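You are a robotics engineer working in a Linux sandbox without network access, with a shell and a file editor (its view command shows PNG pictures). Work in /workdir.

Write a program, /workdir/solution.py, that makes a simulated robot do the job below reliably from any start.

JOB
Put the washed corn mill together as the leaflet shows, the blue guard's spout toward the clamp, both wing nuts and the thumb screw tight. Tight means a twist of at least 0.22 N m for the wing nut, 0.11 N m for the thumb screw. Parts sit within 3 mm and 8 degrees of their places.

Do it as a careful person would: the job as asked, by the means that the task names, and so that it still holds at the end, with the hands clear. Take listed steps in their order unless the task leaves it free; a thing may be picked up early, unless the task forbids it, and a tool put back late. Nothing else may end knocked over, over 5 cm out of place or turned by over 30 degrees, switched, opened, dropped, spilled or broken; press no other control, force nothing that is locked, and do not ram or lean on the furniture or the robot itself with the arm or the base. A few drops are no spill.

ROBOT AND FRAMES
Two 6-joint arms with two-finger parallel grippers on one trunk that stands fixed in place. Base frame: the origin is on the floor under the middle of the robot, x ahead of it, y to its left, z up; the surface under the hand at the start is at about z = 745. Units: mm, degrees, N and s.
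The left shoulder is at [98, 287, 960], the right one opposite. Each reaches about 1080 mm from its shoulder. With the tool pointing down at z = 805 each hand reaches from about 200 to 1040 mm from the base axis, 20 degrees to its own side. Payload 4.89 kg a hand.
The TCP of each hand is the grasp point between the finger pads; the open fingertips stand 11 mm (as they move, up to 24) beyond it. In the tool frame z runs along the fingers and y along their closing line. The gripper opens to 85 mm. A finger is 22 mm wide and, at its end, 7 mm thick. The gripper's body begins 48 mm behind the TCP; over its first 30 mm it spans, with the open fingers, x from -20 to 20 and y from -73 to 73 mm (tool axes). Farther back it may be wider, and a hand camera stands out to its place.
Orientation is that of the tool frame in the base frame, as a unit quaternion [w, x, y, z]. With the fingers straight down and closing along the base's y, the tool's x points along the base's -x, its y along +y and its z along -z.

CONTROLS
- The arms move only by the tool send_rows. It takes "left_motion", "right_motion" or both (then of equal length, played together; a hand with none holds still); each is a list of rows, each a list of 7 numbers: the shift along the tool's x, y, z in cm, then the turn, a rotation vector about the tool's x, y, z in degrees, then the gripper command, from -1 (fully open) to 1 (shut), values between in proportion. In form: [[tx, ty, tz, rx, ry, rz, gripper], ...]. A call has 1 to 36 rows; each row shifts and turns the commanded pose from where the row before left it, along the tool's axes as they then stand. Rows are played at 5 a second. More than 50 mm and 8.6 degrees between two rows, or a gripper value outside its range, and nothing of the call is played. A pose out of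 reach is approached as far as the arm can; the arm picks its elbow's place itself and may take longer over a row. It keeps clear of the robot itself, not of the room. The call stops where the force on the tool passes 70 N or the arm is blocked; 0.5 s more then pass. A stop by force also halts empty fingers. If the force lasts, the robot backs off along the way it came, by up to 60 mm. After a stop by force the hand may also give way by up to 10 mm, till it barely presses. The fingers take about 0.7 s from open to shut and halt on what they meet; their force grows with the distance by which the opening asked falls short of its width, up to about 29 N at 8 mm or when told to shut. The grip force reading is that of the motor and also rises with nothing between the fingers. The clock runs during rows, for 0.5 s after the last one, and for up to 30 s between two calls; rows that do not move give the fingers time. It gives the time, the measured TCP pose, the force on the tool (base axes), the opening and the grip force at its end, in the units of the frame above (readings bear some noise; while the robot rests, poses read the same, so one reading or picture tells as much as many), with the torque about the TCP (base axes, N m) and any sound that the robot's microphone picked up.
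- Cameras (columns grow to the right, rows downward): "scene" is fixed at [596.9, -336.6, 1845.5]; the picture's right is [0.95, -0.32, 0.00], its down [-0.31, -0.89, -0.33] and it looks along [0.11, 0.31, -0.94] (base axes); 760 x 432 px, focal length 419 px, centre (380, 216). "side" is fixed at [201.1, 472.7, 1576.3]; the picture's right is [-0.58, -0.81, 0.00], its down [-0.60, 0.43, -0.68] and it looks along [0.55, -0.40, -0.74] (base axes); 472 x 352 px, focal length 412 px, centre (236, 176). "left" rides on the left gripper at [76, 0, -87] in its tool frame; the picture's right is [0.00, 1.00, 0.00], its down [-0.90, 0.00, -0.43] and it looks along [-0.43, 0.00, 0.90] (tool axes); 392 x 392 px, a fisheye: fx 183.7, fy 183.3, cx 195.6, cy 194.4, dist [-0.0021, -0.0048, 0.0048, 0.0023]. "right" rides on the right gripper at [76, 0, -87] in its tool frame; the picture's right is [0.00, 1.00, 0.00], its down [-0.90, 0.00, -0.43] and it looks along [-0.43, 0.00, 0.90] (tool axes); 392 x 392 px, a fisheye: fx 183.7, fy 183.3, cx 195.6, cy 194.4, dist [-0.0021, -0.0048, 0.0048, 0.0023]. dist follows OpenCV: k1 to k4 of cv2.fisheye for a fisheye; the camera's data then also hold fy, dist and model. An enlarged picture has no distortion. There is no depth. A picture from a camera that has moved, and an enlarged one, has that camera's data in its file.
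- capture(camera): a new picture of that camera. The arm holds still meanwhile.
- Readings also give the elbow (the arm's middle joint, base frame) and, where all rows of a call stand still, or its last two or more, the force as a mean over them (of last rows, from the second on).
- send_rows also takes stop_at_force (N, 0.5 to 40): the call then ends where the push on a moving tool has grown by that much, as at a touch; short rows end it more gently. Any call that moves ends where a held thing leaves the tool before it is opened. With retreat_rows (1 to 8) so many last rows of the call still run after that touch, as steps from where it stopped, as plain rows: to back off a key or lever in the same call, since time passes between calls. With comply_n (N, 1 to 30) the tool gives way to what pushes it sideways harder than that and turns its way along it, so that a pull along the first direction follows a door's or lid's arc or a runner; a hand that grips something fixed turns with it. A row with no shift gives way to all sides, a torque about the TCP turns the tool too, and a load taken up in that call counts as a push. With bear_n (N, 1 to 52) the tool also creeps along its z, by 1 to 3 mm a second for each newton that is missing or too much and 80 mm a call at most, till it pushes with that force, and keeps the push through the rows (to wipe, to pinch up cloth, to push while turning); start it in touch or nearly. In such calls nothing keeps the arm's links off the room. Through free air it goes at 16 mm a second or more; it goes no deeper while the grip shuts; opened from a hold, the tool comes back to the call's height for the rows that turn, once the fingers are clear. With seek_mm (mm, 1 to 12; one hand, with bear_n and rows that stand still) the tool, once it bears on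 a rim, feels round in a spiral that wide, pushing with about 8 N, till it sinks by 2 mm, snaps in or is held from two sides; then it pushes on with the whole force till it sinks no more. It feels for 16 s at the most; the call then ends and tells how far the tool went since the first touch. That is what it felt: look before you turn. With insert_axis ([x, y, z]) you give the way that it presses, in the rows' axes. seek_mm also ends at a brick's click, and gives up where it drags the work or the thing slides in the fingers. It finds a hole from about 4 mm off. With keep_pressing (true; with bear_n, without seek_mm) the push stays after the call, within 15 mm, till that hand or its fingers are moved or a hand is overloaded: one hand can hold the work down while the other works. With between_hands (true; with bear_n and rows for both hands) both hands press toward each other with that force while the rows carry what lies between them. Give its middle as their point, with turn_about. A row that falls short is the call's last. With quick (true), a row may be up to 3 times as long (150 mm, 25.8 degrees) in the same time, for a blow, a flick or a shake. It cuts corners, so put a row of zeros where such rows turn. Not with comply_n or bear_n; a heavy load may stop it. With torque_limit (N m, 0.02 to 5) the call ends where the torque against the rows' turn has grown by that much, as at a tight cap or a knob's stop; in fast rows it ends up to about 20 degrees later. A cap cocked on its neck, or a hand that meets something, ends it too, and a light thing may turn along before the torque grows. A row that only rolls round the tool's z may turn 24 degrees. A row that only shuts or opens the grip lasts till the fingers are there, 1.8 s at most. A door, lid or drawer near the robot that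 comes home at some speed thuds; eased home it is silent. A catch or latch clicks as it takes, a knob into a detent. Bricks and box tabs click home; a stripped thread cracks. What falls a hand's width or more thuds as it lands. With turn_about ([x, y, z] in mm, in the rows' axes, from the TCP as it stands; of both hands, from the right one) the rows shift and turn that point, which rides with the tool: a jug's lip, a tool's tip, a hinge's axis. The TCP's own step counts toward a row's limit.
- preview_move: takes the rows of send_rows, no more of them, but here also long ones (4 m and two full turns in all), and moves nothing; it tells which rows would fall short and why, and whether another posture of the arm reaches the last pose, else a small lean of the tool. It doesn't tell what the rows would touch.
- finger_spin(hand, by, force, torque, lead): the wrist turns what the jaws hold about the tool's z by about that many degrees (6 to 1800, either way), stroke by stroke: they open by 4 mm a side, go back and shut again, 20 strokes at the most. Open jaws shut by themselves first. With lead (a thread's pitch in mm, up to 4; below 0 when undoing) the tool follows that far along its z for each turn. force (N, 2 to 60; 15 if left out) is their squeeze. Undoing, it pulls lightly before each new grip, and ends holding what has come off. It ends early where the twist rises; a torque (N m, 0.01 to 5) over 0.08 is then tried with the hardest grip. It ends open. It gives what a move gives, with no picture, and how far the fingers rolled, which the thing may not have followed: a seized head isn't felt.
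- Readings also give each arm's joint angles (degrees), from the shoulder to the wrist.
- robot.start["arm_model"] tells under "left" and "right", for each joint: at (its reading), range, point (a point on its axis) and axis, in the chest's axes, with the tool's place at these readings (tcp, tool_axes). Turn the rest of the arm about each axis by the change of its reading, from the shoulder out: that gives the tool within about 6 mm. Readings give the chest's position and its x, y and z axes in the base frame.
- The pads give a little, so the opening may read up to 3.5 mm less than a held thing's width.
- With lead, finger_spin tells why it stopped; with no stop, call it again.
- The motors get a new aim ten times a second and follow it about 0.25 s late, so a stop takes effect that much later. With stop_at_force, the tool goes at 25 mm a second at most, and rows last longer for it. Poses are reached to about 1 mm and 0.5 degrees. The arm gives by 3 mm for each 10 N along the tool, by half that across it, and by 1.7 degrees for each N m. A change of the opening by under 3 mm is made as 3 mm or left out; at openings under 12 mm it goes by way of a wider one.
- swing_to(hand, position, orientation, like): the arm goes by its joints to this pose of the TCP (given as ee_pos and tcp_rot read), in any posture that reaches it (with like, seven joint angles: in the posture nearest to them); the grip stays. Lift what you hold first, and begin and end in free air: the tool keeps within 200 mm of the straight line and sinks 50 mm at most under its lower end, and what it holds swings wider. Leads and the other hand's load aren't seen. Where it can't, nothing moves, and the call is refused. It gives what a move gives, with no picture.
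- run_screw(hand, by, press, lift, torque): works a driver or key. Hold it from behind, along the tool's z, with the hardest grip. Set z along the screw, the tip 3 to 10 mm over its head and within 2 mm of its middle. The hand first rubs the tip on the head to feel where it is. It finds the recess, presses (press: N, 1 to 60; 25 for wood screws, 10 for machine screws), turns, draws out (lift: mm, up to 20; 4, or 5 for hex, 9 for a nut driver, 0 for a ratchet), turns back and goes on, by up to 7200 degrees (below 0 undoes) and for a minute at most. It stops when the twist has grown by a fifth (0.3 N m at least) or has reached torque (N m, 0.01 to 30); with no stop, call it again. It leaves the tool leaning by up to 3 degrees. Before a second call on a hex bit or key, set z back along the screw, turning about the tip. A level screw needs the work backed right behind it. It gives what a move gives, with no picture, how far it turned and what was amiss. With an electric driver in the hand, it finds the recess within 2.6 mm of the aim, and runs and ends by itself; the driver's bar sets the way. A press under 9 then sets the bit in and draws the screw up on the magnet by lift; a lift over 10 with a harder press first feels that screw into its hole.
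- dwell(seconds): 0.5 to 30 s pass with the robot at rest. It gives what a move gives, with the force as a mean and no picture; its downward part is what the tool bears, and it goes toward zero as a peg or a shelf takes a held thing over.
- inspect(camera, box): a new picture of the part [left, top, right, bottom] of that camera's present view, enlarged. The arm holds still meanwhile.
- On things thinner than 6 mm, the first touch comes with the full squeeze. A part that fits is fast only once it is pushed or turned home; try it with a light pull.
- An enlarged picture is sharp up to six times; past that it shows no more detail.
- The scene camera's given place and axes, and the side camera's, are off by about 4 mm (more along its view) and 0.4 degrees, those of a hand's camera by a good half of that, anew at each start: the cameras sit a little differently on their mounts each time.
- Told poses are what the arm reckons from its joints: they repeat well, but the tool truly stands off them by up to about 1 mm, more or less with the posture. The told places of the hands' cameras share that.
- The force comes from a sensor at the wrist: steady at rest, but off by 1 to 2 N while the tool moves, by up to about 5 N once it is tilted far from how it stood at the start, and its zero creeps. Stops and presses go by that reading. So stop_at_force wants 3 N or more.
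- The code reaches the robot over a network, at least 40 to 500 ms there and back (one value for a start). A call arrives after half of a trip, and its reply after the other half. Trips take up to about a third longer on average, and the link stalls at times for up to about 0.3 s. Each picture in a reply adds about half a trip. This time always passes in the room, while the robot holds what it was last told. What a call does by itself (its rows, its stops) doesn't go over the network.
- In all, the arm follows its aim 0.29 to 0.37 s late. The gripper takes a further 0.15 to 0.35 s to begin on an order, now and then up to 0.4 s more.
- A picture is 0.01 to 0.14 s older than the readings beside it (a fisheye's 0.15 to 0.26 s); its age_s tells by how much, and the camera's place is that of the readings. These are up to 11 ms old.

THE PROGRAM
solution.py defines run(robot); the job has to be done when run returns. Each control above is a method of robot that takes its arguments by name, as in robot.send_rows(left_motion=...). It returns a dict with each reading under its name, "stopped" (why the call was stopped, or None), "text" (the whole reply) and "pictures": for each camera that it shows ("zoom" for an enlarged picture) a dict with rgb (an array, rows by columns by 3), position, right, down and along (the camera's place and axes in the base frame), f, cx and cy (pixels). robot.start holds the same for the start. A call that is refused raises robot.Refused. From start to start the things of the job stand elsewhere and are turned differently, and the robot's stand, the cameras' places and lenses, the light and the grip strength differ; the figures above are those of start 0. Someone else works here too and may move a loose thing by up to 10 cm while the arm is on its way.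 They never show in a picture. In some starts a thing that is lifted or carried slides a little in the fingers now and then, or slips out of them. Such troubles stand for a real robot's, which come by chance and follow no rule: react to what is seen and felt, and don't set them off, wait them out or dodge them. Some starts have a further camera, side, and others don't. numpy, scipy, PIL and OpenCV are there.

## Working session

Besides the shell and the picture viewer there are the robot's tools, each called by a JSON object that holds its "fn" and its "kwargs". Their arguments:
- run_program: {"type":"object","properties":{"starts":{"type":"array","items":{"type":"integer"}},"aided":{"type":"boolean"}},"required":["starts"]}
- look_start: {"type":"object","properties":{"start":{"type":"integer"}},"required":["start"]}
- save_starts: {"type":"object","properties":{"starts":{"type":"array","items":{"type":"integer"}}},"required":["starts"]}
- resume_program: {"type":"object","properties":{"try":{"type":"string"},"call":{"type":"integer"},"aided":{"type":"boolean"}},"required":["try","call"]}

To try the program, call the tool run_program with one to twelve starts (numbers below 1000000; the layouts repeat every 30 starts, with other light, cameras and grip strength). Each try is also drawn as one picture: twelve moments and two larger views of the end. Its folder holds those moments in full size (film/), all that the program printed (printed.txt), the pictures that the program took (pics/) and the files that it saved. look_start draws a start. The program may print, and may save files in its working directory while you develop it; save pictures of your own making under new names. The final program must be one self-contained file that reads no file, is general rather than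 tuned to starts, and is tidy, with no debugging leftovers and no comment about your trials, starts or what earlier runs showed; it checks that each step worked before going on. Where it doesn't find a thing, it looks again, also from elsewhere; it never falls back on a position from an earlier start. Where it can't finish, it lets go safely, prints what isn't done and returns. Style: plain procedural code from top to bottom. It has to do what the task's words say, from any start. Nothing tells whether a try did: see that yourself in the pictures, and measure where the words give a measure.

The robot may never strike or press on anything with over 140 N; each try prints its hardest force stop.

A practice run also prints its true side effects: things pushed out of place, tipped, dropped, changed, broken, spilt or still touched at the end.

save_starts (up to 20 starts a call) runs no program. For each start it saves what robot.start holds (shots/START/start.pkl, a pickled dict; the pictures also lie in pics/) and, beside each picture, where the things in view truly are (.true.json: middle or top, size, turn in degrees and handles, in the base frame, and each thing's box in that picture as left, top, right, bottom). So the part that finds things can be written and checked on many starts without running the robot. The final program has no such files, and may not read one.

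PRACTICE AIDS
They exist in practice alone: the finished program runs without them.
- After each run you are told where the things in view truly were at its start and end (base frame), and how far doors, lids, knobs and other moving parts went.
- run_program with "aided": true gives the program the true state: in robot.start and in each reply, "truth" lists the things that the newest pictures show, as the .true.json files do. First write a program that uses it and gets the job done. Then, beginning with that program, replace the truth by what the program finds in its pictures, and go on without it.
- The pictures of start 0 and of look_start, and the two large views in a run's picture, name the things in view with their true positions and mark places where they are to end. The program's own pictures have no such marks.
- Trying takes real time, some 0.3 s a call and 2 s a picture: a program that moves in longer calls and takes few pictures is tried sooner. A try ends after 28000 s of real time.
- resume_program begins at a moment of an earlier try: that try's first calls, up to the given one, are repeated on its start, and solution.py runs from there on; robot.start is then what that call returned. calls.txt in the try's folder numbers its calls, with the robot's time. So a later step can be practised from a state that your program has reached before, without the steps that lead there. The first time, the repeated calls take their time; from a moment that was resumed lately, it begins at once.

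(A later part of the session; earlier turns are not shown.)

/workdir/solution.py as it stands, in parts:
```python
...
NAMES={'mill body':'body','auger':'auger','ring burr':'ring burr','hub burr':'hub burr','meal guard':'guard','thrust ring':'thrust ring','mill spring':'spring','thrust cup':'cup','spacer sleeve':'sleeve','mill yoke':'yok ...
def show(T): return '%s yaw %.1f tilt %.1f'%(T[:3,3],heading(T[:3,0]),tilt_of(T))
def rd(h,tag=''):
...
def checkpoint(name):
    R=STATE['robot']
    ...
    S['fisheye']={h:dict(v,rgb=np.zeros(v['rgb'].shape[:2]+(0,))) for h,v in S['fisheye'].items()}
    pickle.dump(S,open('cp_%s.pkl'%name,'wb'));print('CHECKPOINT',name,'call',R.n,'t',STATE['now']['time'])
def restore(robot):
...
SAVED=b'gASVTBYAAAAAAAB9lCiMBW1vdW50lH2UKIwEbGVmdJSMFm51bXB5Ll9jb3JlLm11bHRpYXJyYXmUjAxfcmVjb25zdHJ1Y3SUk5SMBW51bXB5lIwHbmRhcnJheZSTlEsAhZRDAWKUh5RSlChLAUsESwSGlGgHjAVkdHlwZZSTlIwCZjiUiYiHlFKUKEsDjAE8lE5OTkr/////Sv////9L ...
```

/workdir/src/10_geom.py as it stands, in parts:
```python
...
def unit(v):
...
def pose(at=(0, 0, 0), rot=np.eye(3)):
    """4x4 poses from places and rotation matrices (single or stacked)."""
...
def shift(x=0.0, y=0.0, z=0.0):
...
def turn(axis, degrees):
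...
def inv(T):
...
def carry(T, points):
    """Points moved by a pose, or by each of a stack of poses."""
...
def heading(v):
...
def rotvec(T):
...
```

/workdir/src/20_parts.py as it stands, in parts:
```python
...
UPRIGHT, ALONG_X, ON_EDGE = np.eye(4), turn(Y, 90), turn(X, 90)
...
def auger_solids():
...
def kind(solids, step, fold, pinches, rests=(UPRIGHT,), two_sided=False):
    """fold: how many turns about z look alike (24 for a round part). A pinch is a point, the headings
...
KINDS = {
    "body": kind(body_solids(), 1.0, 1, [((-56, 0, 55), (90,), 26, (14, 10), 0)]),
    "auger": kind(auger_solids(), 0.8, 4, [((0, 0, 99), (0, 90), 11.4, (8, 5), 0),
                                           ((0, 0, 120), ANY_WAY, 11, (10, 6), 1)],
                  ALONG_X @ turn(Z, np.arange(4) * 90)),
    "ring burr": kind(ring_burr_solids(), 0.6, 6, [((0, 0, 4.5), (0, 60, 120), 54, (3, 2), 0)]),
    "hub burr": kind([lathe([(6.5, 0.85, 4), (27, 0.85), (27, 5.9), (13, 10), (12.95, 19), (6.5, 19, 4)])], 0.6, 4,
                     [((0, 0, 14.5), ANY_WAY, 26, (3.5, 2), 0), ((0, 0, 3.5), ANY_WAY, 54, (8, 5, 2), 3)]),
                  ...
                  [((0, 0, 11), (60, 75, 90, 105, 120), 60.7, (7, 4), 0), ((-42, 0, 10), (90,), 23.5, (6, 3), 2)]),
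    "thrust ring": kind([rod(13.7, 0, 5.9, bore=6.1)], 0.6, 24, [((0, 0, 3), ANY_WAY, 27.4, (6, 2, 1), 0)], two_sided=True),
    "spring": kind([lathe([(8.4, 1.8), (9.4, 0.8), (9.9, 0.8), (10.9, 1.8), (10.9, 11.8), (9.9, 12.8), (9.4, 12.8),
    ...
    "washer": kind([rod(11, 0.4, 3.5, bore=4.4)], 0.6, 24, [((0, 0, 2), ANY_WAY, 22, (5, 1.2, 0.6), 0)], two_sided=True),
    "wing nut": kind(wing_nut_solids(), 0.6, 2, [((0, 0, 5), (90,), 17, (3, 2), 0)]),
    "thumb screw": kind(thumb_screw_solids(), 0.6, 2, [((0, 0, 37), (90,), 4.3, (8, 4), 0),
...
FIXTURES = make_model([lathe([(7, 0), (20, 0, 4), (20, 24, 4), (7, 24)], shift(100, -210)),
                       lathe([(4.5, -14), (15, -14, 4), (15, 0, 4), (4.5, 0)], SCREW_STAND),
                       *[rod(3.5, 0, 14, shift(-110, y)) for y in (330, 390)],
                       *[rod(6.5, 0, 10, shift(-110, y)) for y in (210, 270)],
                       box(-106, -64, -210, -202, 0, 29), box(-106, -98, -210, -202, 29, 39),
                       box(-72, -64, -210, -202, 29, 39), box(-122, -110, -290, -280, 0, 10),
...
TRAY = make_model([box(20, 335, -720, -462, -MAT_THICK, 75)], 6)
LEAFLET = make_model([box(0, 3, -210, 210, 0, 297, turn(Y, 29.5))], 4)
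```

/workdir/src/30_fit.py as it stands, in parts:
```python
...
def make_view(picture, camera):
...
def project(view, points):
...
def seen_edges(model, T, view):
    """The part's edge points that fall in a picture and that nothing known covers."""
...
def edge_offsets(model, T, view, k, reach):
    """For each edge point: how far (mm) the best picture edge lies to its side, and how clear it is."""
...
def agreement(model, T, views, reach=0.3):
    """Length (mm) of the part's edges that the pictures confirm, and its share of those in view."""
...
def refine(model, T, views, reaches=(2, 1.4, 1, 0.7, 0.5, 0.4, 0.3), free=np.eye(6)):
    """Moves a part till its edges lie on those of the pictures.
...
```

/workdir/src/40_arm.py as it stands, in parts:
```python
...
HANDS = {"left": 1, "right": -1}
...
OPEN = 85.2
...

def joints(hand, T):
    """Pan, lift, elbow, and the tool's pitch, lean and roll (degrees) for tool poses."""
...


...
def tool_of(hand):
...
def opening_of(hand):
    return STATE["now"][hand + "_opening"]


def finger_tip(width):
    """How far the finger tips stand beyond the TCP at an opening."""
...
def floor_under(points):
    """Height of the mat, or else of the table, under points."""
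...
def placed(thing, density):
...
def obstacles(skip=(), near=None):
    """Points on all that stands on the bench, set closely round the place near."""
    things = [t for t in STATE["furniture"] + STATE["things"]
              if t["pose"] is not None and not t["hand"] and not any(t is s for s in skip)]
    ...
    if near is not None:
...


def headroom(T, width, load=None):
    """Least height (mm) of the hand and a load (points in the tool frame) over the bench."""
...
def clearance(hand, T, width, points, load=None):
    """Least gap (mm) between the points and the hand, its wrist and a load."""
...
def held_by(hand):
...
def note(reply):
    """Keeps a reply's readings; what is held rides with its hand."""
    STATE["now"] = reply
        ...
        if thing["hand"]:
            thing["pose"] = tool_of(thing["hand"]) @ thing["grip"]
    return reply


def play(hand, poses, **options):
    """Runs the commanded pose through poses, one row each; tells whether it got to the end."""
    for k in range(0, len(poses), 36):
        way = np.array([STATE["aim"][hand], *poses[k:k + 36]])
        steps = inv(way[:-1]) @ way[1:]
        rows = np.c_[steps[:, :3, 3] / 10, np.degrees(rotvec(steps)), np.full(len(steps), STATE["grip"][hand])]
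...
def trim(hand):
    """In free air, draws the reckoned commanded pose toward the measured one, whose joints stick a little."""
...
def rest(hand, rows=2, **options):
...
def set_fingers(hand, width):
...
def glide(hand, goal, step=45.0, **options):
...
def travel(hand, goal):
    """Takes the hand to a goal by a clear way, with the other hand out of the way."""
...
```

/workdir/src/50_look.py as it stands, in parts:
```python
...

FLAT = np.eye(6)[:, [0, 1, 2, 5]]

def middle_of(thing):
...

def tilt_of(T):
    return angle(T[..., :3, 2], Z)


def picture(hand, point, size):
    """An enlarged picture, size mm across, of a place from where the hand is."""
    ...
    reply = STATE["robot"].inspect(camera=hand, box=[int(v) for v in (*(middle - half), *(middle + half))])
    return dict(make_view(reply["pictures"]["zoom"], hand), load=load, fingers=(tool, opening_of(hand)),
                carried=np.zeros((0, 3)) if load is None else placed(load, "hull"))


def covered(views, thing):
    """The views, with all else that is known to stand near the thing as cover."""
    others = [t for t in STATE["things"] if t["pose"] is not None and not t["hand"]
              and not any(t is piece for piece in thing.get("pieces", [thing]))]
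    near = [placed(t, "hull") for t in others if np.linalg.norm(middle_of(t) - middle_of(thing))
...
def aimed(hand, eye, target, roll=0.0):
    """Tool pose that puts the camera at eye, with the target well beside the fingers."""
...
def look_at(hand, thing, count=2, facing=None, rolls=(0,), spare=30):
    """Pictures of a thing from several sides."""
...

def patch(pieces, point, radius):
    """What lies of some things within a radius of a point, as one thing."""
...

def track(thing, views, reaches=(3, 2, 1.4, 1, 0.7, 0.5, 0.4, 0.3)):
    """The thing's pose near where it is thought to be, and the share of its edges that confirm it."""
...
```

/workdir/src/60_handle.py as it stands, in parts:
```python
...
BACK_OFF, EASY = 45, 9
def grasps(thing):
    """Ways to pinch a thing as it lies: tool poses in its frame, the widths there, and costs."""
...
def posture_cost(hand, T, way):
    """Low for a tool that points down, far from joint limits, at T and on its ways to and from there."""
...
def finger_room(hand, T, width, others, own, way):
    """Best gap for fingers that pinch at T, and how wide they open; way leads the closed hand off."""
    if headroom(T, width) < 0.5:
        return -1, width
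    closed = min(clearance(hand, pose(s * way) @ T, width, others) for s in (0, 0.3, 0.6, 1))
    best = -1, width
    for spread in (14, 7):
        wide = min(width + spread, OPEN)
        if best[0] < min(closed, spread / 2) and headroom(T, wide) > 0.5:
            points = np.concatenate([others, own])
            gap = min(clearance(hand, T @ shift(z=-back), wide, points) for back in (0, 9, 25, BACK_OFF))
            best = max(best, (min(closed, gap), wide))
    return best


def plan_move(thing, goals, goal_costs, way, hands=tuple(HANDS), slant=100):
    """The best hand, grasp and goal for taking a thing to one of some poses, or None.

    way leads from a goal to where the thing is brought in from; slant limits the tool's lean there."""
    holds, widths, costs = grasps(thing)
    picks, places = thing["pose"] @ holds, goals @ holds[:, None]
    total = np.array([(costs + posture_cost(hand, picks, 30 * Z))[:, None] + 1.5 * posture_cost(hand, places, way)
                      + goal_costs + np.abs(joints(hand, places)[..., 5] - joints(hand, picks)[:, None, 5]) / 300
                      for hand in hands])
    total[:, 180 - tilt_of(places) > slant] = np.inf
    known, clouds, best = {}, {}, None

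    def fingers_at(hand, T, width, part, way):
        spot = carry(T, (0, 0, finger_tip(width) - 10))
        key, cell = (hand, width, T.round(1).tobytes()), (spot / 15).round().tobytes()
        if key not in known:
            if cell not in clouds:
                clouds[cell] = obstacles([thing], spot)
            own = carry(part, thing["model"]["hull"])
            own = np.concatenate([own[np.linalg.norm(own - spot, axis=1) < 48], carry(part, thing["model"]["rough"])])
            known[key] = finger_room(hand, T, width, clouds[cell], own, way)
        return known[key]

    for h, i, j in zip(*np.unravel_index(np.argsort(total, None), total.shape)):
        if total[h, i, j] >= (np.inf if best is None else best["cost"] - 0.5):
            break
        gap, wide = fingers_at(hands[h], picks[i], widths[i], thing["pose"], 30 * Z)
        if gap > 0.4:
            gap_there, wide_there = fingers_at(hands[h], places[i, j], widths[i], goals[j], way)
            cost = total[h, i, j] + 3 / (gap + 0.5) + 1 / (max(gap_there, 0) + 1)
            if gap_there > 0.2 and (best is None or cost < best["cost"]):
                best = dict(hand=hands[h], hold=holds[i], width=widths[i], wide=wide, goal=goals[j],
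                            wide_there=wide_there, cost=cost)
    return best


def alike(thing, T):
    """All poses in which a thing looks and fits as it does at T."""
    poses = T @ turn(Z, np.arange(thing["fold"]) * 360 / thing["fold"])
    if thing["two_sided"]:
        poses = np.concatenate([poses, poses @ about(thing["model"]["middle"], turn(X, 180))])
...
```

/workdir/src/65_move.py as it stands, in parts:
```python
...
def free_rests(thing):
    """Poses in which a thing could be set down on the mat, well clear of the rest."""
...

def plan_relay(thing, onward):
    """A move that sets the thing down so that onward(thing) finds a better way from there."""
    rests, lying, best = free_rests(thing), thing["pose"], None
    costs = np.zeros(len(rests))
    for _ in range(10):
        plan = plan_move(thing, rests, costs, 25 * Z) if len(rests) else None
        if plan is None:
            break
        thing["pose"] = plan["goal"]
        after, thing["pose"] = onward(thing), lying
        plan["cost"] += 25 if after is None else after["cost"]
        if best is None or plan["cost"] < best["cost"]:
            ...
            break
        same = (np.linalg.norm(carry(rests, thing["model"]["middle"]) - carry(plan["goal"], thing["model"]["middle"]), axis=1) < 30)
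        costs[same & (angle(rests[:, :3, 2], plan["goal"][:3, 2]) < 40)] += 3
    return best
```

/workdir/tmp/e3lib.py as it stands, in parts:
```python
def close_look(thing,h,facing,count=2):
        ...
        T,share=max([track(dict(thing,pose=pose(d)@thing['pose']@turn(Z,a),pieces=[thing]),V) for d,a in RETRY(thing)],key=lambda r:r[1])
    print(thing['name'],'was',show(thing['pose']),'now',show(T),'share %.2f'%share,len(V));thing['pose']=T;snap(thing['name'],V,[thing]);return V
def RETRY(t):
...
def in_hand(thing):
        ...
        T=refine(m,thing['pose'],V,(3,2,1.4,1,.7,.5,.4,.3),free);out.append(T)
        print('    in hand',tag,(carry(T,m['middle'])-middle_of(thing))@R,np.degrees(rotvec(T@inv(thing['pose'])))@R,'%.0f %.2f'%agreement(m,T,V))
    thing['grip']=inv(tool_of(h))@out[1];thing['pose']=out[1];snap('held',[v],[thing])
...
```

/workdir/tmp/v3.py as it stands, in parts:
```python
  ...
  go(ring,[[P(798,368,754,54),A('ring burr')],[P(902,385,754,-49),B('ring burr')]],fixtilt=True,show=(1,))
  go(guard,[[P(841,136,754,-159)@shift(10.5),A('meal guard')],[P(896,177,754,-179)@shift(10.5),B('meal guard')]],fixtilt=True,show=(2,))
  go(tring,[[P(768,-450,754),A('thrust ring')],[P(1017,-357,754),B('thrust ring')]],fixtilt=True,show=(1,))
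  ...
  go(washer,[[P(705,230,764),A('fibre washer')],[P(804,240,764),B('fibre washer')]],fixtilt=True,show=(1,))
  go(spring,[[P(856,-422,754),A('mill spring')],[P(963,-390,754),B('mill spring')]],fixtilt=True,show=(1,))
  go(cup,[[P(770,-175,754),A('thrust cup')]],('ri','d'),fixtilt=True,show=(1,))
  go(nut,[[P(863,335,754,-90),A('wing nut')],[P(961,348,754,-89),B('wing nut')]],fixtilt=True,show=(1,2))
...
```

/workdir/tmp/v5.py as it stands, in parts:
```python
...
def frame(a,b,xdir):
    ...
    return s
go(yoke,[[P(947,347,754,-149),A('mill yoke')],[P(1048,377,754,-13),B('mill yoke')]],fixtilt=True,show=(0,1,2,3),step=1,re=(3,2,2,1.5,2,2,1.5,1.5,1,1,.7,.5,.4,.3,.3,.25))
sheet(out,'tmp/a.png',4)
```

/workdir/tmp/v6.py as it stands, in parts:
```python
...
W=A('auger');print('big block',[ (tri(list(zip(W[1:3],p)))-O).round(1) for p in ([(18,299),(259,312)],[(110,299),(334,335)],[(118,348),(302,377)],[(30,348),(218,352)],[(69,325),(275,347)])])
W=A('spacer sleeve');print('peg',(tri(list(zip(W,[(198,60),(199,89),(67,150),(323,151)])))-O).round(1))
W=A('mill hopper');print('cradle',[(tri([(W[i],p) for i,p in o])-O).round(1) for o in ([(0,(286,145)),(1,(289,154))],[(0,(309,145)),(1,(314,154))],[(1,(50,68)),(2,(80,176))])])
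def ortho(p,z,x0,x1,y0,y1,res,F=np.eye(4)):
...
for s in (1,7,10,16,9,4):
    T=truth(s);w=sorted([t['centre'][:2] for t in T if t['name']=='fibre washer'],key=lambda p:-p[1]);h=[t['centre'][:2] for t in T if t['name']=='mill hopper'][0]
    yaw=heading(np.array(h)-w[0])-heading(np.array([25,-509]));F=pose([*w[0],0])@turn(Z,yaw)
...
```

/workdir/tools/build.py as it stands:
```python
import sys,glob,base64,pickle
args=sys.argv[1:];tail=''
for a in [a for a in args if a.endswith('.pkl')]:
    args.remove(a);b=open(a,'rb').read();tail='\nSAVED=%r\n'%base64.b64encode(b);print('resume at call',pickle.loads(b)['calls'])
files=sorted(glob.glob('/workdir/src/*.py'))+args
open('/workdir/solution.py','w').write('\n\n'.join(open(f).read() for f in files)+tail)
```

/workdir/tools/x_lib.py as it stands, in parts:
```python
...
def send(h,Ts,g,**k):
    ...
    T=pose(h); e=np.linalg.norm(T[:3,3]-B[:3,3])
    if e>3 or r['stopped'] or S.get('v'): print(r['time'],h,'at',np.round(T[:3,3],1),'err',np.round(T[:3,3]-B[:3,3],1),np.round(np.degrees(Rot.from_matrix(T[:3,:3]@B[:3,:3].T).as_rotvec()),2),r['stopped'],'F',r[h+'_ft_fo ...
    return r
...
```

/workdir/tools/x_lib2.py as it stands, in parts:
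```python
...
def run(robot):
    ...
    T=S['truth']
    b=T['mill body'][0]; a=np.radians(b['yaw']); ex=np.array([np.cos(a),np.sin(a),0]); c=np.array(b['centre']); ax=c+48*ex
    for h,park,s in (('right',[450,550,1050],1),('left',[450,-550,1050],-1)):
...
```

View /workdir/tmp/a.png

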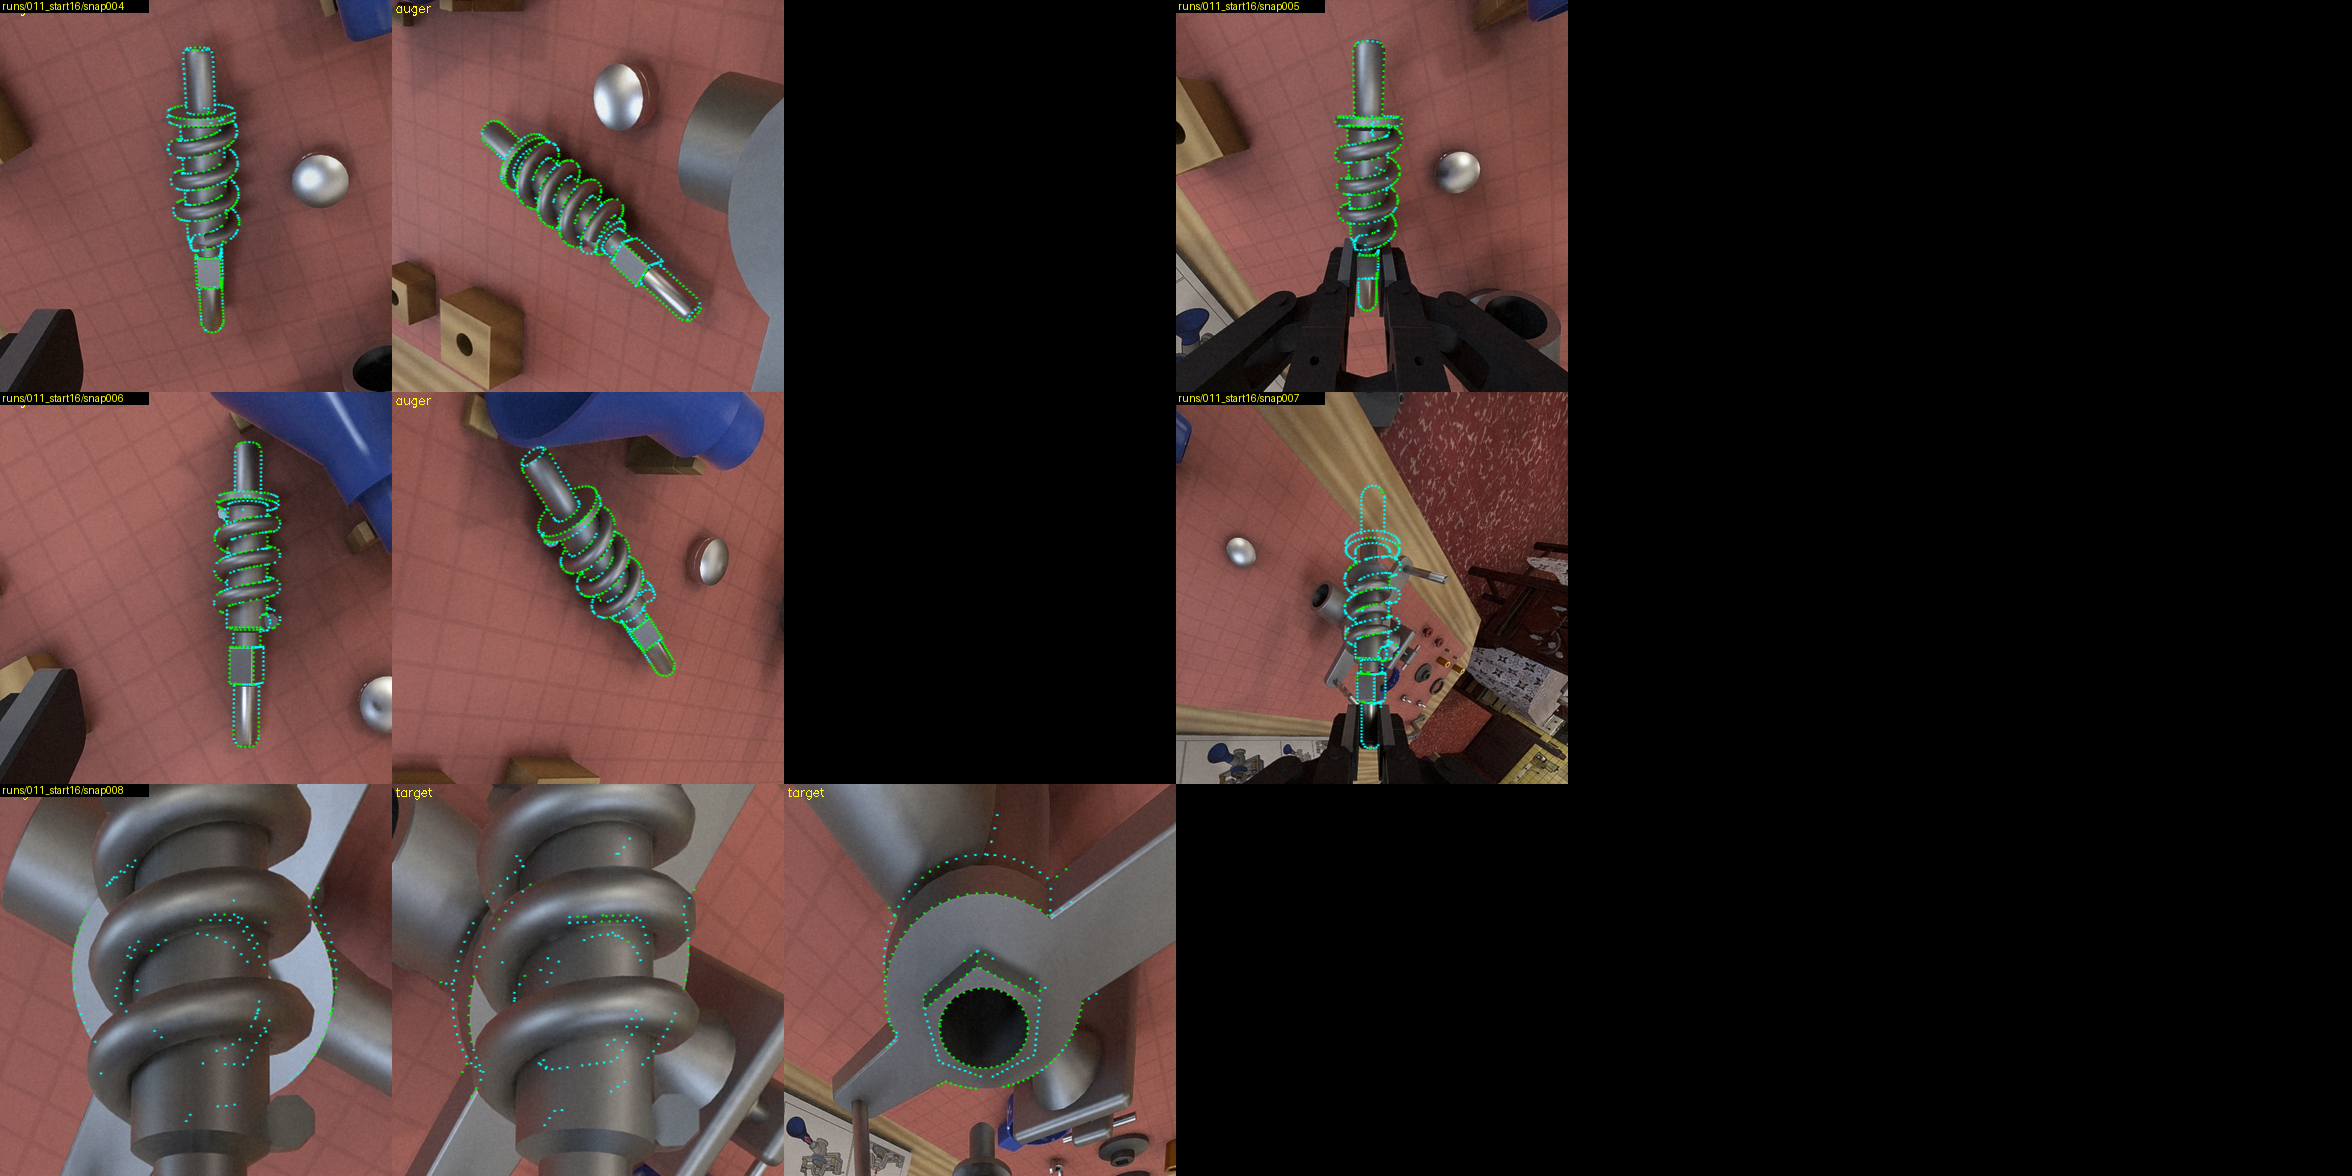

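```bash
cd /workdir
./py - <<'EOF'
s=open('/workdir/src/60_handle.py').read()
a=s.index('def plan_move');b=s.index('def alike')
s=s[:a]+'''def plan_move(thing, goals, goal_costs, way, hands=tuple(HANDS), slant=100):
    """The best hand, grasp and goal for taking a thing to one of some poses, or None.

    way leads from a goal to where the thing is brought in from; slant limits the tool's lean there."""
    if thing["hand"]:
        hands, holds, widths, costs = [thing["hand"]], inv(thing["grip"])[None], [thing["width"]], 0
    else:
        holds, widths, costs = grasps(thing)
    picks, places = thing["pose"] @ holds, goals @ holds[:, None]
    total = np.full((len(hands), *places.shape[:2]), np.inf)
    for h, hand in enumerate(hands):
        first = np.zeros(1) if thing["hand"] else costs + posture_cost(hand, picks, 30 * Z)
        i, j = np.nonzero(np.isfinite(first)[:, None] & (180 - tilt_of(places) < slant))
        rolled = np.abs(joints(hand, places[i, j])[:, 5] - joints(hand, picks)[i, 5])
        total[h, i, j] = first[i] + 1.5 * posture_cost(hand, places[i, j], way) + rolled / 300
    total += goal_costs
    known, clouds, best = {}, {}, None

    def fingers_at(hand, T, width, part, way):
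        spot = carry(T, (0, 0, finger_tip(width) - 10))
        key, cell = (hand, width, T.round(1).tobytes()), (spot / 15).round().tobytes()
        if key not in known:
            if cell not in clouds:
                clouds[cell] = obstacles(pieces_of(thing), spot)
            own = carry(part, thing["model"]["hull"])
            own = np.concatenate([own[np.linalg.norm(own - spot, axis=1) < 48], carry(part, thing["model"]["rough"])])
            known[key] = finger_room(hand, T, width, clouds[cell], own[:0] if thing["hand"] else own, way)
        return known[key]

    for h, i, j in zip(*np.unravel_index(np.argsort(total, None), total.shape)):
        if total[h, i, j] >= (np.inf if best is None else best["cost"] - 0.5):
            break
        gap, wide = (9, OPEN) if thing["hand"] else fingers_at(hands[h], picks[i], widths[i], thing["pose"], 30 * Z)
        if gap > 0.4:
            gap_there, wide_there = fingers_at(hands[h], places[i, j], widths[i], goals[j], way)
            cost = total[h, i, j] + 3 / (gap + 0.5) + 1 / (max(gap_there, 0) + 1)
            if gap_there > (-0.9 if thing["hand"] else 0.2) and (best is None or cost < best["cost"]):
                best = dict(hand=hands[h], hold=holds[i], width=widths[i], wide=wide, goal=goals[j],
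                            wide_there=wide_there, cost=cost)
    return best


'''+s[b:]
s=s.replace('''    if headroom(T, width) < 0.5:
        return -1, width
    closed = min(clearance(hand, pose(s * way) @ T, width, others) for s in (0, 0.3, 0.6, 1))
    best = -1, width
    for spread in (14, 7):
        wide = min(width + spread, OPEN)
        if best[0] < min(closed, spread / 2) and headroom(T, wide) > 0.5:
            points = np.concatenate([others, own])
            gap = min(clearance(hand, T @ shift(z=-back), wide, points) for back in (0, 9, 25, BACK_OFF))
            best = max(best, (min(closed, gap), wide))
    return best''','''    if headroom(T, width) < (0.5 if len(own) else -0.9):
        return -1, width
    closed = min(clearance(hand, pose(s * way) @ T, width, others) for s in (0, 0.3, 0.6, 1))
    best, points = (-1, width), np.concatenate([others, own])
    for spread in (22, 13, 7):
        wide = min(width + spread, OPEN)
        if best[0] < min(closed, spread / 2):
            gap = min(clearance(hand, T @ shift(z=-back), wide, points) for back in (0, 9, 25, BACK_OFF))
            best = max(best, (min(closed, gap, spread / 2), wide))
    return best''')
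open('/workdir/src/60_handle.py','w').write(s)

s=open('/workdir/src/50_look.py').read()
s=s.replace('thing.get("pieces", [thing])','pieces_of(thing)')
s=s.replace('''def tilt_of(T):''','''def pieces_of(thing):
    return thing.get("pieces", [thing])


def tilt_of(T):''')
a=s.index('def patch');b=s.index('def track')
s=s[:a]+'''def patch(thing, point, radius):
    """What lies of a thing within a radius of a point in its frame."""
    model = thing["model"]

    def within(key, reach):
        return np.linalg.norm(model[key] - point, axis=1) < reach

    edges = {key: model[key][within("at", radius)] for key in ("at", "along", "n1", "n2", "sharp")}
    return dict(thing, pieces=[thing], model=dict(
        model, **edges, middle=np.array(point, float), radius=radius,
        skin=model["skin"][within("skin", radius + 60)], rough=model["rough"][within("rough", radius)]))


'''+s[b:]
s=s.replace("reaches=(3, 2, 1.4, 1, 0.7, 0.5, 0.4, 0.3)):","reaches=CLOSING_IN):")
s=s.replace("FLAT = np.eye(6)[:, [0, 1, 2, 5]]","FLAT, SHIFTS, SIDEWAYS = np.eye(6)[:, [0, 1, 2, 5]], np.eye(6)[:, :3], np.eye(6)[:, :2]\nCLOSING_IN = (3, 2, 1.4, 1, 0.7, 0.5, 0.4, 0.3)")
open('/workdir/src/50_look.py','w').write(s)

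s=open('/workdir/src/40_arm.py').read()
s=s.replace('''    """Keeps a reply's readings; what is held rides with its hand."""''','''    """Keeps a reply's readings. What is held rides with its hand; what slipped out lies somewhere below."""''')
s=s.replace('''            thing["pose"] = tool_of(thing["hand"]) @ thing["grip"]
    return reply''','''            thing["pose"] = tool_of(thing["hand"]) @ thing["grip"]
            if opening_of(thing["hand"]) < max(thing["width"] / 2 - 2, 0.6):
                lose(thing)
    return reply


def lose(thing):
    points = placed(thing, "rough")
    thing.update(hand=None, pose=shift(z=np.max(floor_under(points) - points[:, 2])) @ thing["pose"])''')
open('/workdir/src/40_arm.py','w').write(s)

s=open('/workdir/src/20_parts.py').read()
a=s.index('    "auger": kind(');b=s.index('    "ring burr": kind(')
s=s[:a]+'''    "auger": kind(auger_solids(), 0.8, 4, [((0, 0, 100), (0, 90), 11.4, (9, 6, 4), 0)],
                  ALONG_X @ turn(Z, np.arange(4) * 90)),
'''+s[b:]
s=s.replace("(3, 2), 0)]),\n    \"thumb","(3, 2), 0)], turn(X, [0, 32, -32])),\n    \"thumb")
open('/workdir/src/20_parts.py','w').write(s)

s=open('/workdir/src/65_move.py').read()
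s=s.replace('''    rests, lying, best = free_rests(thing), thing["pose"], None
    costs = np.zeros(len(rests))''','''    rests, best = free_rests(thing), None
    costs = np.minimum(tilt_of(rests), 30) / 15''')
s=s.replace('''        thing["pose"] = plan["goal"]
        after, thing["pose"] = onward(thing), lying
''','''        after = onward(dict(thing, pose=plan["goal"], hand=None, pieces=[thing]), hands=tuple(HANDS))
''')
s=s.replace("def plan_relay(thing, onward):","def plan_relay(thing, onward, hands):").replace("costs, 25 * Z)","costs, 25 * Z, hands)")
s=s.replace('''        same = (np.linalg.norm(carry(rests, thing["model"]["middle"]) - carry(plan["goal"], thing["model"]["middle"]), axis=1) < 30)
        costs[same & (angle''','''        apart = np.linalg.norm(carry(rests - plan["goal"], thing["model"]["middle"]), axis=1)
        costs[(apart < 30) & (angle''')
s+='''

def locate(thing, hand, facing=None):
    """Measures how a thing lies now, and searches for it if it isn't where it was."""
    set_fingers(hand, OPEN)
    for _ in range(3):
        views = look_at(hand, thing, 2, facing)
        T, share = track(thing, views)
        trace("locate", thing, views, T, share)
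        if len(views) > 1 and share > SEEN:
            thing["pose"] = T
            return
        search(thing)
    raise RuntimeError(f"the {thing['name']} could not be made out")


def in_hand(thing):
    """Measures how a held thing sits in the fingers; tells whether it could."""
    hand, model, start = thing["hand"], thing["model"], thing["pose"]
    views = covered([picture(hand, middle_of(thing), 2 * model["radius"] + 25)], thing)
    tool = tool_of(hand)
    motions = np.kron(np.eye(2), tool[:3, :3])

    def fit(T, free):
        T = refine(model, T, views, CLOSING_IN, motions[:, free])
        return (*agreement(model, T, views), T)

    best = fit(start, [0, 1, 3, 5])
    slid = [fit(start, [0, 1, 2, 3, 4, 5])]
    if max(best[1], slid[0][1]) < 0.5:
        pinch = tool @ shift(z=finger_tip(thing["width"]) - 6)
        moves = [turn(Y, a) for a in range(-60, 61, 6)] + [shift(x, 0, z) for x in (-8, -4, 0, 4, 8) for z in (-4, 4, 8)]
        starts = [pinch @ M @ inv(pinch) @ start for M in moves]
        starts += [start @ turn(Z, a) for a in range(15, 360, 15) if thing["name"] == "auger"]
        starts.sort(key=lambda T: -agreement(model, T, views, 1.0)[0])
        slid += [fit(T, [0, 1, 2, 3, 4, 5]) for T in starts[:6]]
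    slid = max(slid, key=lambda result: result[0])
    trace("held", thing, views, best, slid)
    if slid[0] > 1.15 * best[0]:
        best = slid
    if best[1] > SEEN:
        thing.update(pose=best[2], grip=inv(tool) @ best[2])
    return best[1] > SEEN


def let_go(hand, width):
    """Opens the fingers and draws them back."""
    if held_by(hand):
        held_by(hand)["hand"] = None
    set_fingers(hand, width)
    glide(hand, STATE["aim"][hand] @ shift(z=-BACK_OFF))


def pick(thing, plan):
    """Pinches a thing and lifts it; tells whether it is in the hand."""
    hand, model = plan["hand"], thing["model"]
    set_fingers(hand, plan["wide"])
    if not travel(hand, thing["pose"] @ plan["hold"] @ shift(z=-BACK_OFF)):
        return False
    views = covered([picture(hand, middle_of(thing), 2 * model["radius"] + 30)], thing)
    T = refine(model, thing["pose"], views, CLOSING_IN, SIDEWAYS)
    trace("before", thing, views, T, agreement(model, T, views)[1])
    if agreement(model, T, views)[1] < 0.7 * SEEN:
        return False
    grasp = thing["pose"] @ plan["hold"]
    if glide(hand, grasp @ shift(z=-20)) and glide(hand, grasp, 5, stop_at_force=10):
        off = (inv(grasp) @ tool_of(hand))[:3, 3]
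        set_fingers(hand, 0)
        trace("shut", hand, off, plan["width"])
        if -4.5 < opening_of(hand) - plan["width"] < 6 and opening_of(hand) > 0.6:
            thing.update(hand=hand, width=plan["width"], grip=shift(-off[0], 0, -off[2]) @ inv(plan["hold"]))
            glide(hand, shift(z=30) @ STATE["aim"][hand])
            return bool(thing["hand"])
    let_go(hand, plan["wide"])
    return False


def set_down(thing, plan):
    """Sets a held thing down on the mat."""
    hand, goal = plan["hand"], plan["goal"] @ inv(thing["grip"])
    if travel(hand, shift(z=25) @ goal) and glide(hand, shift(z=6) @ goal):
        glide(hand, shift(z=-0.5) @ goal, 2)
        let_go(hand, plan["wide_there"])


def fetch(thing, onward):
    """Gets a thing into a hand, setting it down on the way if need be, till onward(thing) has a plan."""
    def choose(hands):
        return onward(thing, hands=hands) or plan_relay(thing, onward, hands)

    for _ in range(8):
        if not thing["hand"]:
            plan = choose(tuple(HANDS))
            hand = nearer_hand(middle_of(thing)) if plan is None else plan["hand"]
            locate(thing, hand, None if plan is None else thing["pose"] @ plan["hold"])
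            plan = choose((hand,))
            trace("plan", thing, plan)
            if plan is None or not pick(thing, plan):
                continue
        plan = onward(thing, hands=None) if in_hand(thing) else None
        if plan is not None:
            return plan
        plan = plan_relay(thing, onward, None)
        if plan is not None:
            set_down(thing, plan)
    raise RuntimeError(f"no hold was found on the {thing['name']}")
'''
open('/workdir/src/65_move.py','w').write(s)
s=open('/workdir/src/40_arm.py').read()
s=s.replace('''def joints(hand, T):''','''def nearer_hand(point):
    return "left" if point[1] > 0 else "right"


def joints(hand, T):''')
open('/workdir/src/40_arm.py','w').write(s)
s=open('/workdir/src/50_look.py').read()
s=s.replace("CLOSING_IN = (3, 2, 1.4, 1, 0.7, 0.5, 0.4, 0.3)","CLOSING_IN = (3, 2, 1.4, 1, 0.7, 0.5, 0.4, 0.3)\nSEEN = 0.4  # the share of a thing's edges that a picture has to confirm")
open('/workdir/src/50_look.py','w').write(s)
EOF
cat > src/70_steps.py <<'EOF'
# ---------------------------------------------------------------- fitting a part


def named(name):
    return [t for t in STATE["things"] if t["name"] == name]


def bring(thing, mate, seat, focus, lead, drop=0, slant=100):
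    """Brings a part to just before its seat, a pose in the frame of its mate.

    focus: a point on the mate, and a radius round it, by which the part is aimed. lead: how far
    before the seat the part is clear of all else. drop: how far before the seat it is let go."""
    def onward(part, hands):
        goal = mate["pose"] @ seat
        way = goal[:3, 2]
        return plan_move(part, alike(thing, pose(drop * way) @ goal), 0, (lead - drop + 12) * way, hands, slant)

    plan = fetch(thing, onward)
    hand, target = plan["hand"], patch(mate, *focus)
    variant = inv(mate["pose"] @ seat @ shift(z=drop)) @ plan["goal"]

    def tool_at(height):
        return target["pose"] @ seat @ shift(z=height) @ variant @ inv(thing["grip"])

    views = look_at(hand, target, 2, tool_at(lead + 12), spare=10)
    if not (thing["hand"] and travel(hand, tool_at(lead + 12))):
        return None
    views = covered(views + [picture(hand, middle_of(target), 2 * focus[1] + 10)], target)
    T = refine(target["model"], target["pose"], views, CLOSING_IN, FLAT if focus[1] > 30 else SHIFTS)
    trace("target", target, views, T, agreement(target["model"], T, views)[1])
    target["pose"] = T
    if not in_hand(thing):
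        return None
    return dict(plan, tool_at=tool_at, seat=T @ seat, variant=variant)


def height_of(thing, plan):
    return (inv(plan["seat"]) @ thing["pose"] @ inv(plan["variant"]))[2, 3]
EOF
cat > tools/x_aid.py <<'EOF'
# ---- practice harness
import pickle, time
np.set_printoptions(precision=2, suppress=True, linewidth=200)
STATE = {}
NAMES={'mill body':'body','auger':'auger','ring burr':'ring burr','hub burr':'hub burr','meal guard':'guard','thrust ring':'thrust ring','mill spring':'spring','thrust cup':'cup','spacer sleeve':'sleeve','mill yoke':'yoke','fibre washer':'washer','wing nut':'wing nut','mill hopper':'hopper'}
def show(T): return '%s yaw %.1f tilt %.1f'%(T[:3,3],heading(T[:3,0]),tilt_of(T))
def rd(h,tag=''):
    r=STATE['now'];print('   %.1f'%r['time'],tag,r[h+'_ee_pos'],'F',r[h+'_ft_force'],'M',r[h+'_wrist_torque'],'open',r[h+'_opening'],'|',(r['stopped'] or '')[:90])
def txt(): print('      TEXT',' / '.join(l for l in STATE['now']['text'].split('\n') if not l.startswith(('left_','right_','chest','time'))))
def diff(t,T,R=np.eye(3)): return '%s %s'%((carry(T,t['model']['middle'])-middle_of(t))@R,np.degrees(rotvec(T@inv(t['pose']))).round(1)@R)
def trace(tag,*a):
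    t='%6.1f %-7s'%(STATE['now']['time'],tag)
    if tag in('locate','before','target','check'):
        th,V,T,s=a;print(t,th['name'],show(T),'moved',diff(th,T),'share %.2f'%s,len(V));snap(tag+' '+th['name'],V,[dict(th,pose=T,pieces=pieces_of(th),load=th)])
    elif tag=='held':
        th,V,b,s=a;R=tool_of(th['hand'])[:3,:3];print(t,th['name'],'steady',diff(th,b[2],R),'%.0f %.2f'%b[:2],'| slid',diff(th,s[2],R),'%.0f %.2f'%s[:2]);snap(tag,V,[dict(th,pose=(s if s[0]>1.15*b[0] else b)[2],pieces=[th])],True)
    elif tag=='plan':
        th,p=a;print(t,th['name'],p and '%s pick %s place %s wide %.0f %.0f cost %.1f'%(p['hand'],show(th['pose']@p['hold']),show(p['goal']@p['hold']),p['wide'],p['wide_there'],p['cost']))
    elif tag=='shut': rd(a[0],'shut off %s want %.1f'%(a[1],a[2]))
    else: print(t,*a)
def begin_aided(robot):
    s=robot.start
    STATE.update(robot=Counted(robot),now=s,mount={h:np.eye(4) for h in HANDS},parked=set(),things=[],grip={h:-1.0 for h in HANDS},fisheye={h:s['pictures'][h] for h in HANDS})
    STATE['aim']={h:tool_of(h) for h in HANDS}
    STATE['lens']={h:inv(tool_of(h))@make_view(s['pictures'][h],h)['told'] for h in HANDS}
    for t in s['truth']:
        if t['name'] in NAMES:
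            k=KINDS[NAMES[t['name']]];R=turn(Z,t['yaw'])
            if t['name']=='mill hopper':R=turn(X,91)
            if t['name']=='auger' and t['tilt']>45:R=turn(Z,t['yaw']-90)@turn(Y,90)
            STATE['things'].append(dict(k,name=NAMES[t['name']],hand=None,pose=pose(t['centre'])@R@pose(-k['model']['middle'])))
    w=max([t for t in STATE['things'] if t['name']=='washer'],key=lambda t:t['pose'][1,3])
    B=STATE['bench']=pose([w['pose'][0,3]+110,w['pose'][1,3]-270,754])
    STATE['furniture']=[dict(model=m,pose=p,hand=None) for m,p in ((FIXTURES,B),(TRAY,B),(LEAFLET,B@shift(185,-25,-9)))]
def get(name,k=0): return [t for t in STATE['things'] if t['name']==name][k]
def snap(tag,views,things,held=False):
    ims=[]
    for v in views:
        im=v['rgb'].copy()
        for t in things:
            w=v if held else covered([v],t)[0];k=seen_edges(t['model'],t['pose'],w)
            if len(k):
                P,_,_,m=edge_offsets(t['model'],t['pose'],w,k,.3)
                for p,mm in zip(project(w,P)[::2],m[::2]): cv2.circle(im,(int(round(p[0]*16)),int(round(p[1]*16))),9,(0,255,0) if mm>.4 else (0,255,255),-1,cv2.LINE_AA,4)
        cv2.putText(im,'%.0f '%STATE['now']['time']+tag,(3,385),0,.45,(255,255,0),1);ims.append(im)
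    for im in ims:
        STATE['n']=STATE.get('n',0)+1;cv2.imwrite('snap%03d.jpg'%STATE['n'],im[...,::-1])
class Counted:
    def __init__(s,robot,n=0): s.robot=robot;s.n=n;s.start=robot.start;s.Refused=robot.Refused;s.last=None
    def __getattr__(s,k):
        f=getattr(s.robot,k)
        def call(**a): s.n+=1;s.last=k;return f(**a)
        return call
def checkpoint(name):
    R=STATE['robot']
    if R.last=='inspect': rest('left',1)
    S={k:v for k,v in STATE.items() if k not in('robot','now','furniture','things','last')}
    S['things']=[{a:b for a,b in t.items() if a not in KINDS['body']} for t in STATE['things']];S['furn']=[t['pose'] for t in STATE['furniture']];S['calls']=R.n
    S['fisheye']={h:dict(v,rgb=np.zeros(v['rgb'].shape[:2]+(0,))) for h,v in S['fisheye'].items()}
    pickle.dump(S,open('cp_%s.pkl'%name,'wb'));print('CHECKPOINT',name,'call',R.n,'t',STATE['now']['time'])
def restore(robot):
    import base64
    S=pickle.loads(base64.b64decode(SAVED));STATE.update(S,robot=Counted(robot,S['calls']),now=robot.start,n=0)
    STATE['things']=[dict(KINDS[t['name']],**t) for t in S['things']]
    STATE['furniture']=[dict(model=m,pose=p,hand=None) for m,p in zip((FIXTURES,TRAY,LEAFLET),S['furn'])]
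EOF
cat > tmp/e4lib.py <<'EOF'
def search(thing):
    h=nearer_hand(middle_of(thing));V=look_at(h,thing,2,spare=60)
    s=unit(np.cross(thing['pose'][:3,2],Z))
    T,share=max([track(dict(thing,pose=pose(s*d)@thing['pose']@turn(Z,a),pieces=[thing]),V) for d in range(-28,29,4) for a in ((0,90,180,270) if thing['name']=='auger' else (0,))],key=lambda r:r[1])
    print('search',show(T),share);thing['pose']=T
def rel(thing,p): return 'rel '+show(inv(p['seat']@p['variant'])@thing['pose'])
def put(thing,mate,seat,focus,lead,drop=0,slant=100,let=True,marks=()):
    print('=====',thing['name'],STATE['now']['time'])
    p=bring(thing,mate,seat,focus,lead,drop,slant);h=p['hand'];at=p['tool_at']
    glide(h,at(lead+3));trim(h);rd(h,rel(thing,p))
    end=drop if drop else -1.5
    ok=glide(h,at(end),2,stop_at_force=6);rd(h,rel(thing,p))
    for k in range(2):
        if height_of(thing,p)>drop+2.5:
            ax=-(p['seat'][:3,2]@tool_of(h)[:3,:3])
            rest(h,2,bear_n=8,seek_mm=4,insert_axis=ax.round(4).tolist());STATE['aim'][h]=tool_of(h);rd(h,'seek '+rel(thing,p));txt()
    if let: release(thing,p)
    return p
def release(thing,p):
    h=p['hand'];let_go(h,p['wide_there']);thing['pose']=p['seat']@p['variant']
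    V=look_at(h,thing,2,tool_of(h));T,s=track(thing,V);trace('check',thing,V,T,s);thing['pose']=T
    print('  RESULT',rel(thing,p),'in body',show(inv(get('body')['pose'])@thing['pose']))
EOF
cat > tmp/e4.py <<'EOF'
def run(robot):
    restore(robot)
    a=get('auger');b=get('body')
    put(a,b,shift(z=4),((0,0,87),40),88,7)
    checkpoint('ring')
    put(get('ring burr'),b,shift(z=85),((0,0,87),40),54)
    checkpoint('hub')
    put(get('hub burr'),a,shift(z=89.5),((0,0,112),28),46)
    checkpoint('guard')
EOF
cat > tools/snaps.py <<'EOF'
import sys,glob
from PIL import Image
run,a,b=sys.argv[1],int(sys.argv[2]),int(sys.argv[3]);cols=int(sys.argv[4]) if len(sys.argv)>4 else 5;sc=float(sys.argv[5]) if len(sys.argv)>5 else .8
d=glob.glob('/workdir/runs/%s*'%run)[0]
fs=[f for f in sorted(glob.glob(d+'/snap*.jpg')) if a<=int(f[-7:-4])<=b];n=int(392*sc)
M=Image.new('RGB',(n*min(cols,len(fs)),n*((len(fs)+cols-1)//cols)))
for k,f in enumerate(fs): M.paste(Image.open(f).resize((n,n),Image.LANCZOS),(k%cols*n,k//cols*n))
M.save('/workdir/tmp/a.png');print(len(fs),'of',len(glob.glob(d+'/snap*.jpg')))
EOF
./py tools/build.py tools/x_aid.py tmp/e4lib.py tmp/e4.py runs/010_start16/cp_auger.pkl
```

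```text
resume at call 58
```

{"fn": "resume_program", "kwargs": {"try": "010_start16", "call": 58}}

```text
start 16: the program crashed; ended at 480 s after 247 calls; force stops 0; side effects: none; picture: runs/012_start16/film.png
truly, at the start (base frame, mm): mill body middle [795.0, -13.0, 826.0], turned -178.0 degrees; auger middle [844.0, -190.0, 769.0], turned 160.0 degrees; ring burr middle [798.0, 368.0, 758.0], turned 54.0 degrees; hub burr middle [785.0, 260.0, 763.0], turned -90.0 degrees; meal guard middle [841.0, 136.0, 765.0], turned -159.0 degrees; thrust ring middle [768.0, -450.0, 757.0], turned -149.0 degrees; mill spring middle [856.0, -422.0, 761.0], turned -164.0 degrees; thrust cup middle [770.0, -175.0, 760.0], turned -34.0 degrees; mill yoke middle [947.0, 347.0, 779.0], turned -149.0 degrees; spacer sleeve middle [735.0, 289.0, 769.0], turned -1.0 degrees; fibre washer middle [705.0, 230.0, 766.0], turned -90.0 degrees; spacer sleeve middle [725.0, 388.0, 769.0], turned -163.0 degrees; fibre washer middle [705.0, 170.0, 766.0], turned -90.0 degrees; mill hopper middle [730.0, -279.0, 796.0], turned 90.0 degrees; wing nut middle [863.0, 335.0, 764.0], turned -90.0 degrees; wing nut middle [863.0, 250.0, 764.0], turned -90.0 degrees
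truly, at the end (base frame, mm): mill body middle [766.0, 1.0, 826.0], turned -91.0 degrees; auger middle [766.0, -47.0, 824.0], turned 92.0 degrees; ring burr middle [796.0, 372.0, 758.0], turned 53.0 degrees; hub burr middle [785.0, 260.0, 763.0], turned -90.0 degrees; meal guard middle [841.0, 136.0, 765.0], turned -159.0 degrees; thrust ring middle [768.0, -450.0, 757.0], turned -149.0 degrees; mill spring middle [856.0, -422.0, 761.0], turned -164.0 degrees; thrust cup middle [770.0, -175.0, 760.0], turned -34.0 degrees; mill yoke middle [947.0, 347.0, 779.0], turned -149.0 degrees; spacer sleeve middle [735.0, 289.0, 769.0], turned -1.0 degrees; fibre washer middle [705.0, 230.0, 766.0], turned -90.0 degrees; spacer sleeve middle [725.0, 388.0, 769.0], turned -163.0 degrees; fibre washer middle [705.0, 170.0, 766.0], turned -90.0 degrees; mill hopper middle [730.0, -279.0, 796.0], turned 90.0 degrees; wing nut middle [863.0, 335.0, 764.0], turned -90.0 degrees; wing nut middle [863.0, 250.0, 764.0], turned -90.0 degrees
 burr [797.83 371.13 754.61] yaw 53.2 tilt 0.0 moved [0.06 0.02 0.  ] [0. 0. 0.] share 0.73 1
   424.7 shut off [ 0.3   0.01 -0.3 ] want 54.0 [797.5, 371.0, 777.5] F [-0.1, -0.4, 0.0] M [0.04, -0.02, -0.01] open 47.1 | 
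 432.7 locate  ring burr [797.48 371.19 754.53] yaw 53.3 tilt 0.0 moved [-0.29  0.08 -0.08] [0.  0.  0.2] share 0.71 2
 432.7 plan    ring burr left pick [797.48 371.19 776.92] yaw -156.7 tilt 180.0 place [764.85 -47.73 860.42] yaw 178.8 tilt 180.0 wide 76 76 cost 1.8
 437.3 before  ring burr [797.8  371.51 754.53] yaw 53.3 tilt 0.0 moved [0.32 0.32 0.  ] [0. 0. 0.] share 0.73 1
   442.3 shut off [0.4  0.29 0.62] want 54.0 [796.9, 371.3, 776.5] F [-0.1, -0.7, -0.4] M [0.14, 0.01, 0.0] open 47.1 | 
 450.4 locate  ring burr [797.68 372.46 755.33] yaw 52.9 tilt 0.0 moved [0.2  1.27 0.8 ] [ 0.   0.  -0.4] share 0.66 2
 450.4 plan    ring burr left pick [797.68 372.46 777.72] yaw -157.1 tilt 180.0 place [764.85 -47.73 860.42] yaw 178.8 tilt 180.0 wide 76 76 cost 1.8
 455.0 before  ring burr [797.28 371.82 755.33] yaw 52.9 tilt 0.0 moved [-0.4  -0.64  0.  ] [0. 0. 0.] share 0.71 1
   460.0 shut off [ 0.4  -0.22  0.12] want 54.0 [797.4, 372.1, 777.8] F [-0.1, -0.4, 0.4] M [0.07, 0.0, -0.01] open 47.1 | 
 468.1 locate  ring burr [797.2  372.18 754.87] yaw 52.6 tilt 0.0 moved [-0.48 -0.28 -0.46] [ 0.   0.  -0.3] share 0.66 2
 468.1 plan    ring burr left pick [797.2  372.18 777.26] yaw -157.4 tilt 180.0 place [764.85 -47.73 860.42] yaw 178.8 tilt 180.0 wide 76 76 cost 1.8
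 472.7 before  ring burr [797.37 372.46 754.87] yaw 52.6 tilt 0.0 moved [0.17 0.28 0.  ] [0. 0. 0.] share 0.73 1
   477.7 shut off [-0.24  0.57  0.96] want 54.0 [797.2, 372.7, 776.8] F [0.2, -0.4, -0.1] M [0.08, 0.03, -0.03] open 47.1 | 
Traceback (most recent call last):
  File "solution.py", line 1198, in run
    put(get('ring burr'),b,shift(z=85),((0,0,87),40),54)
    ~~~^^^^^^^^^^^^^^^^^^^^^^^^^^^^^^^^^^^^^^^^^^^^^^^^^
  File "solution.py", line 1177, in put
    p=bring(thing,mate,seat,focus,lead,drop,slant);h=p['hand'];at=p['tool_at']
  File "solution.py", line 1079, in bring
    plan = fetch(thing, onward)
  File "solution.py", line 1059, in fetch
    raise RuntimeError(f"no hold was found on the {thing['name']}")
RuntimeError: no hold was found on the ring burr
```

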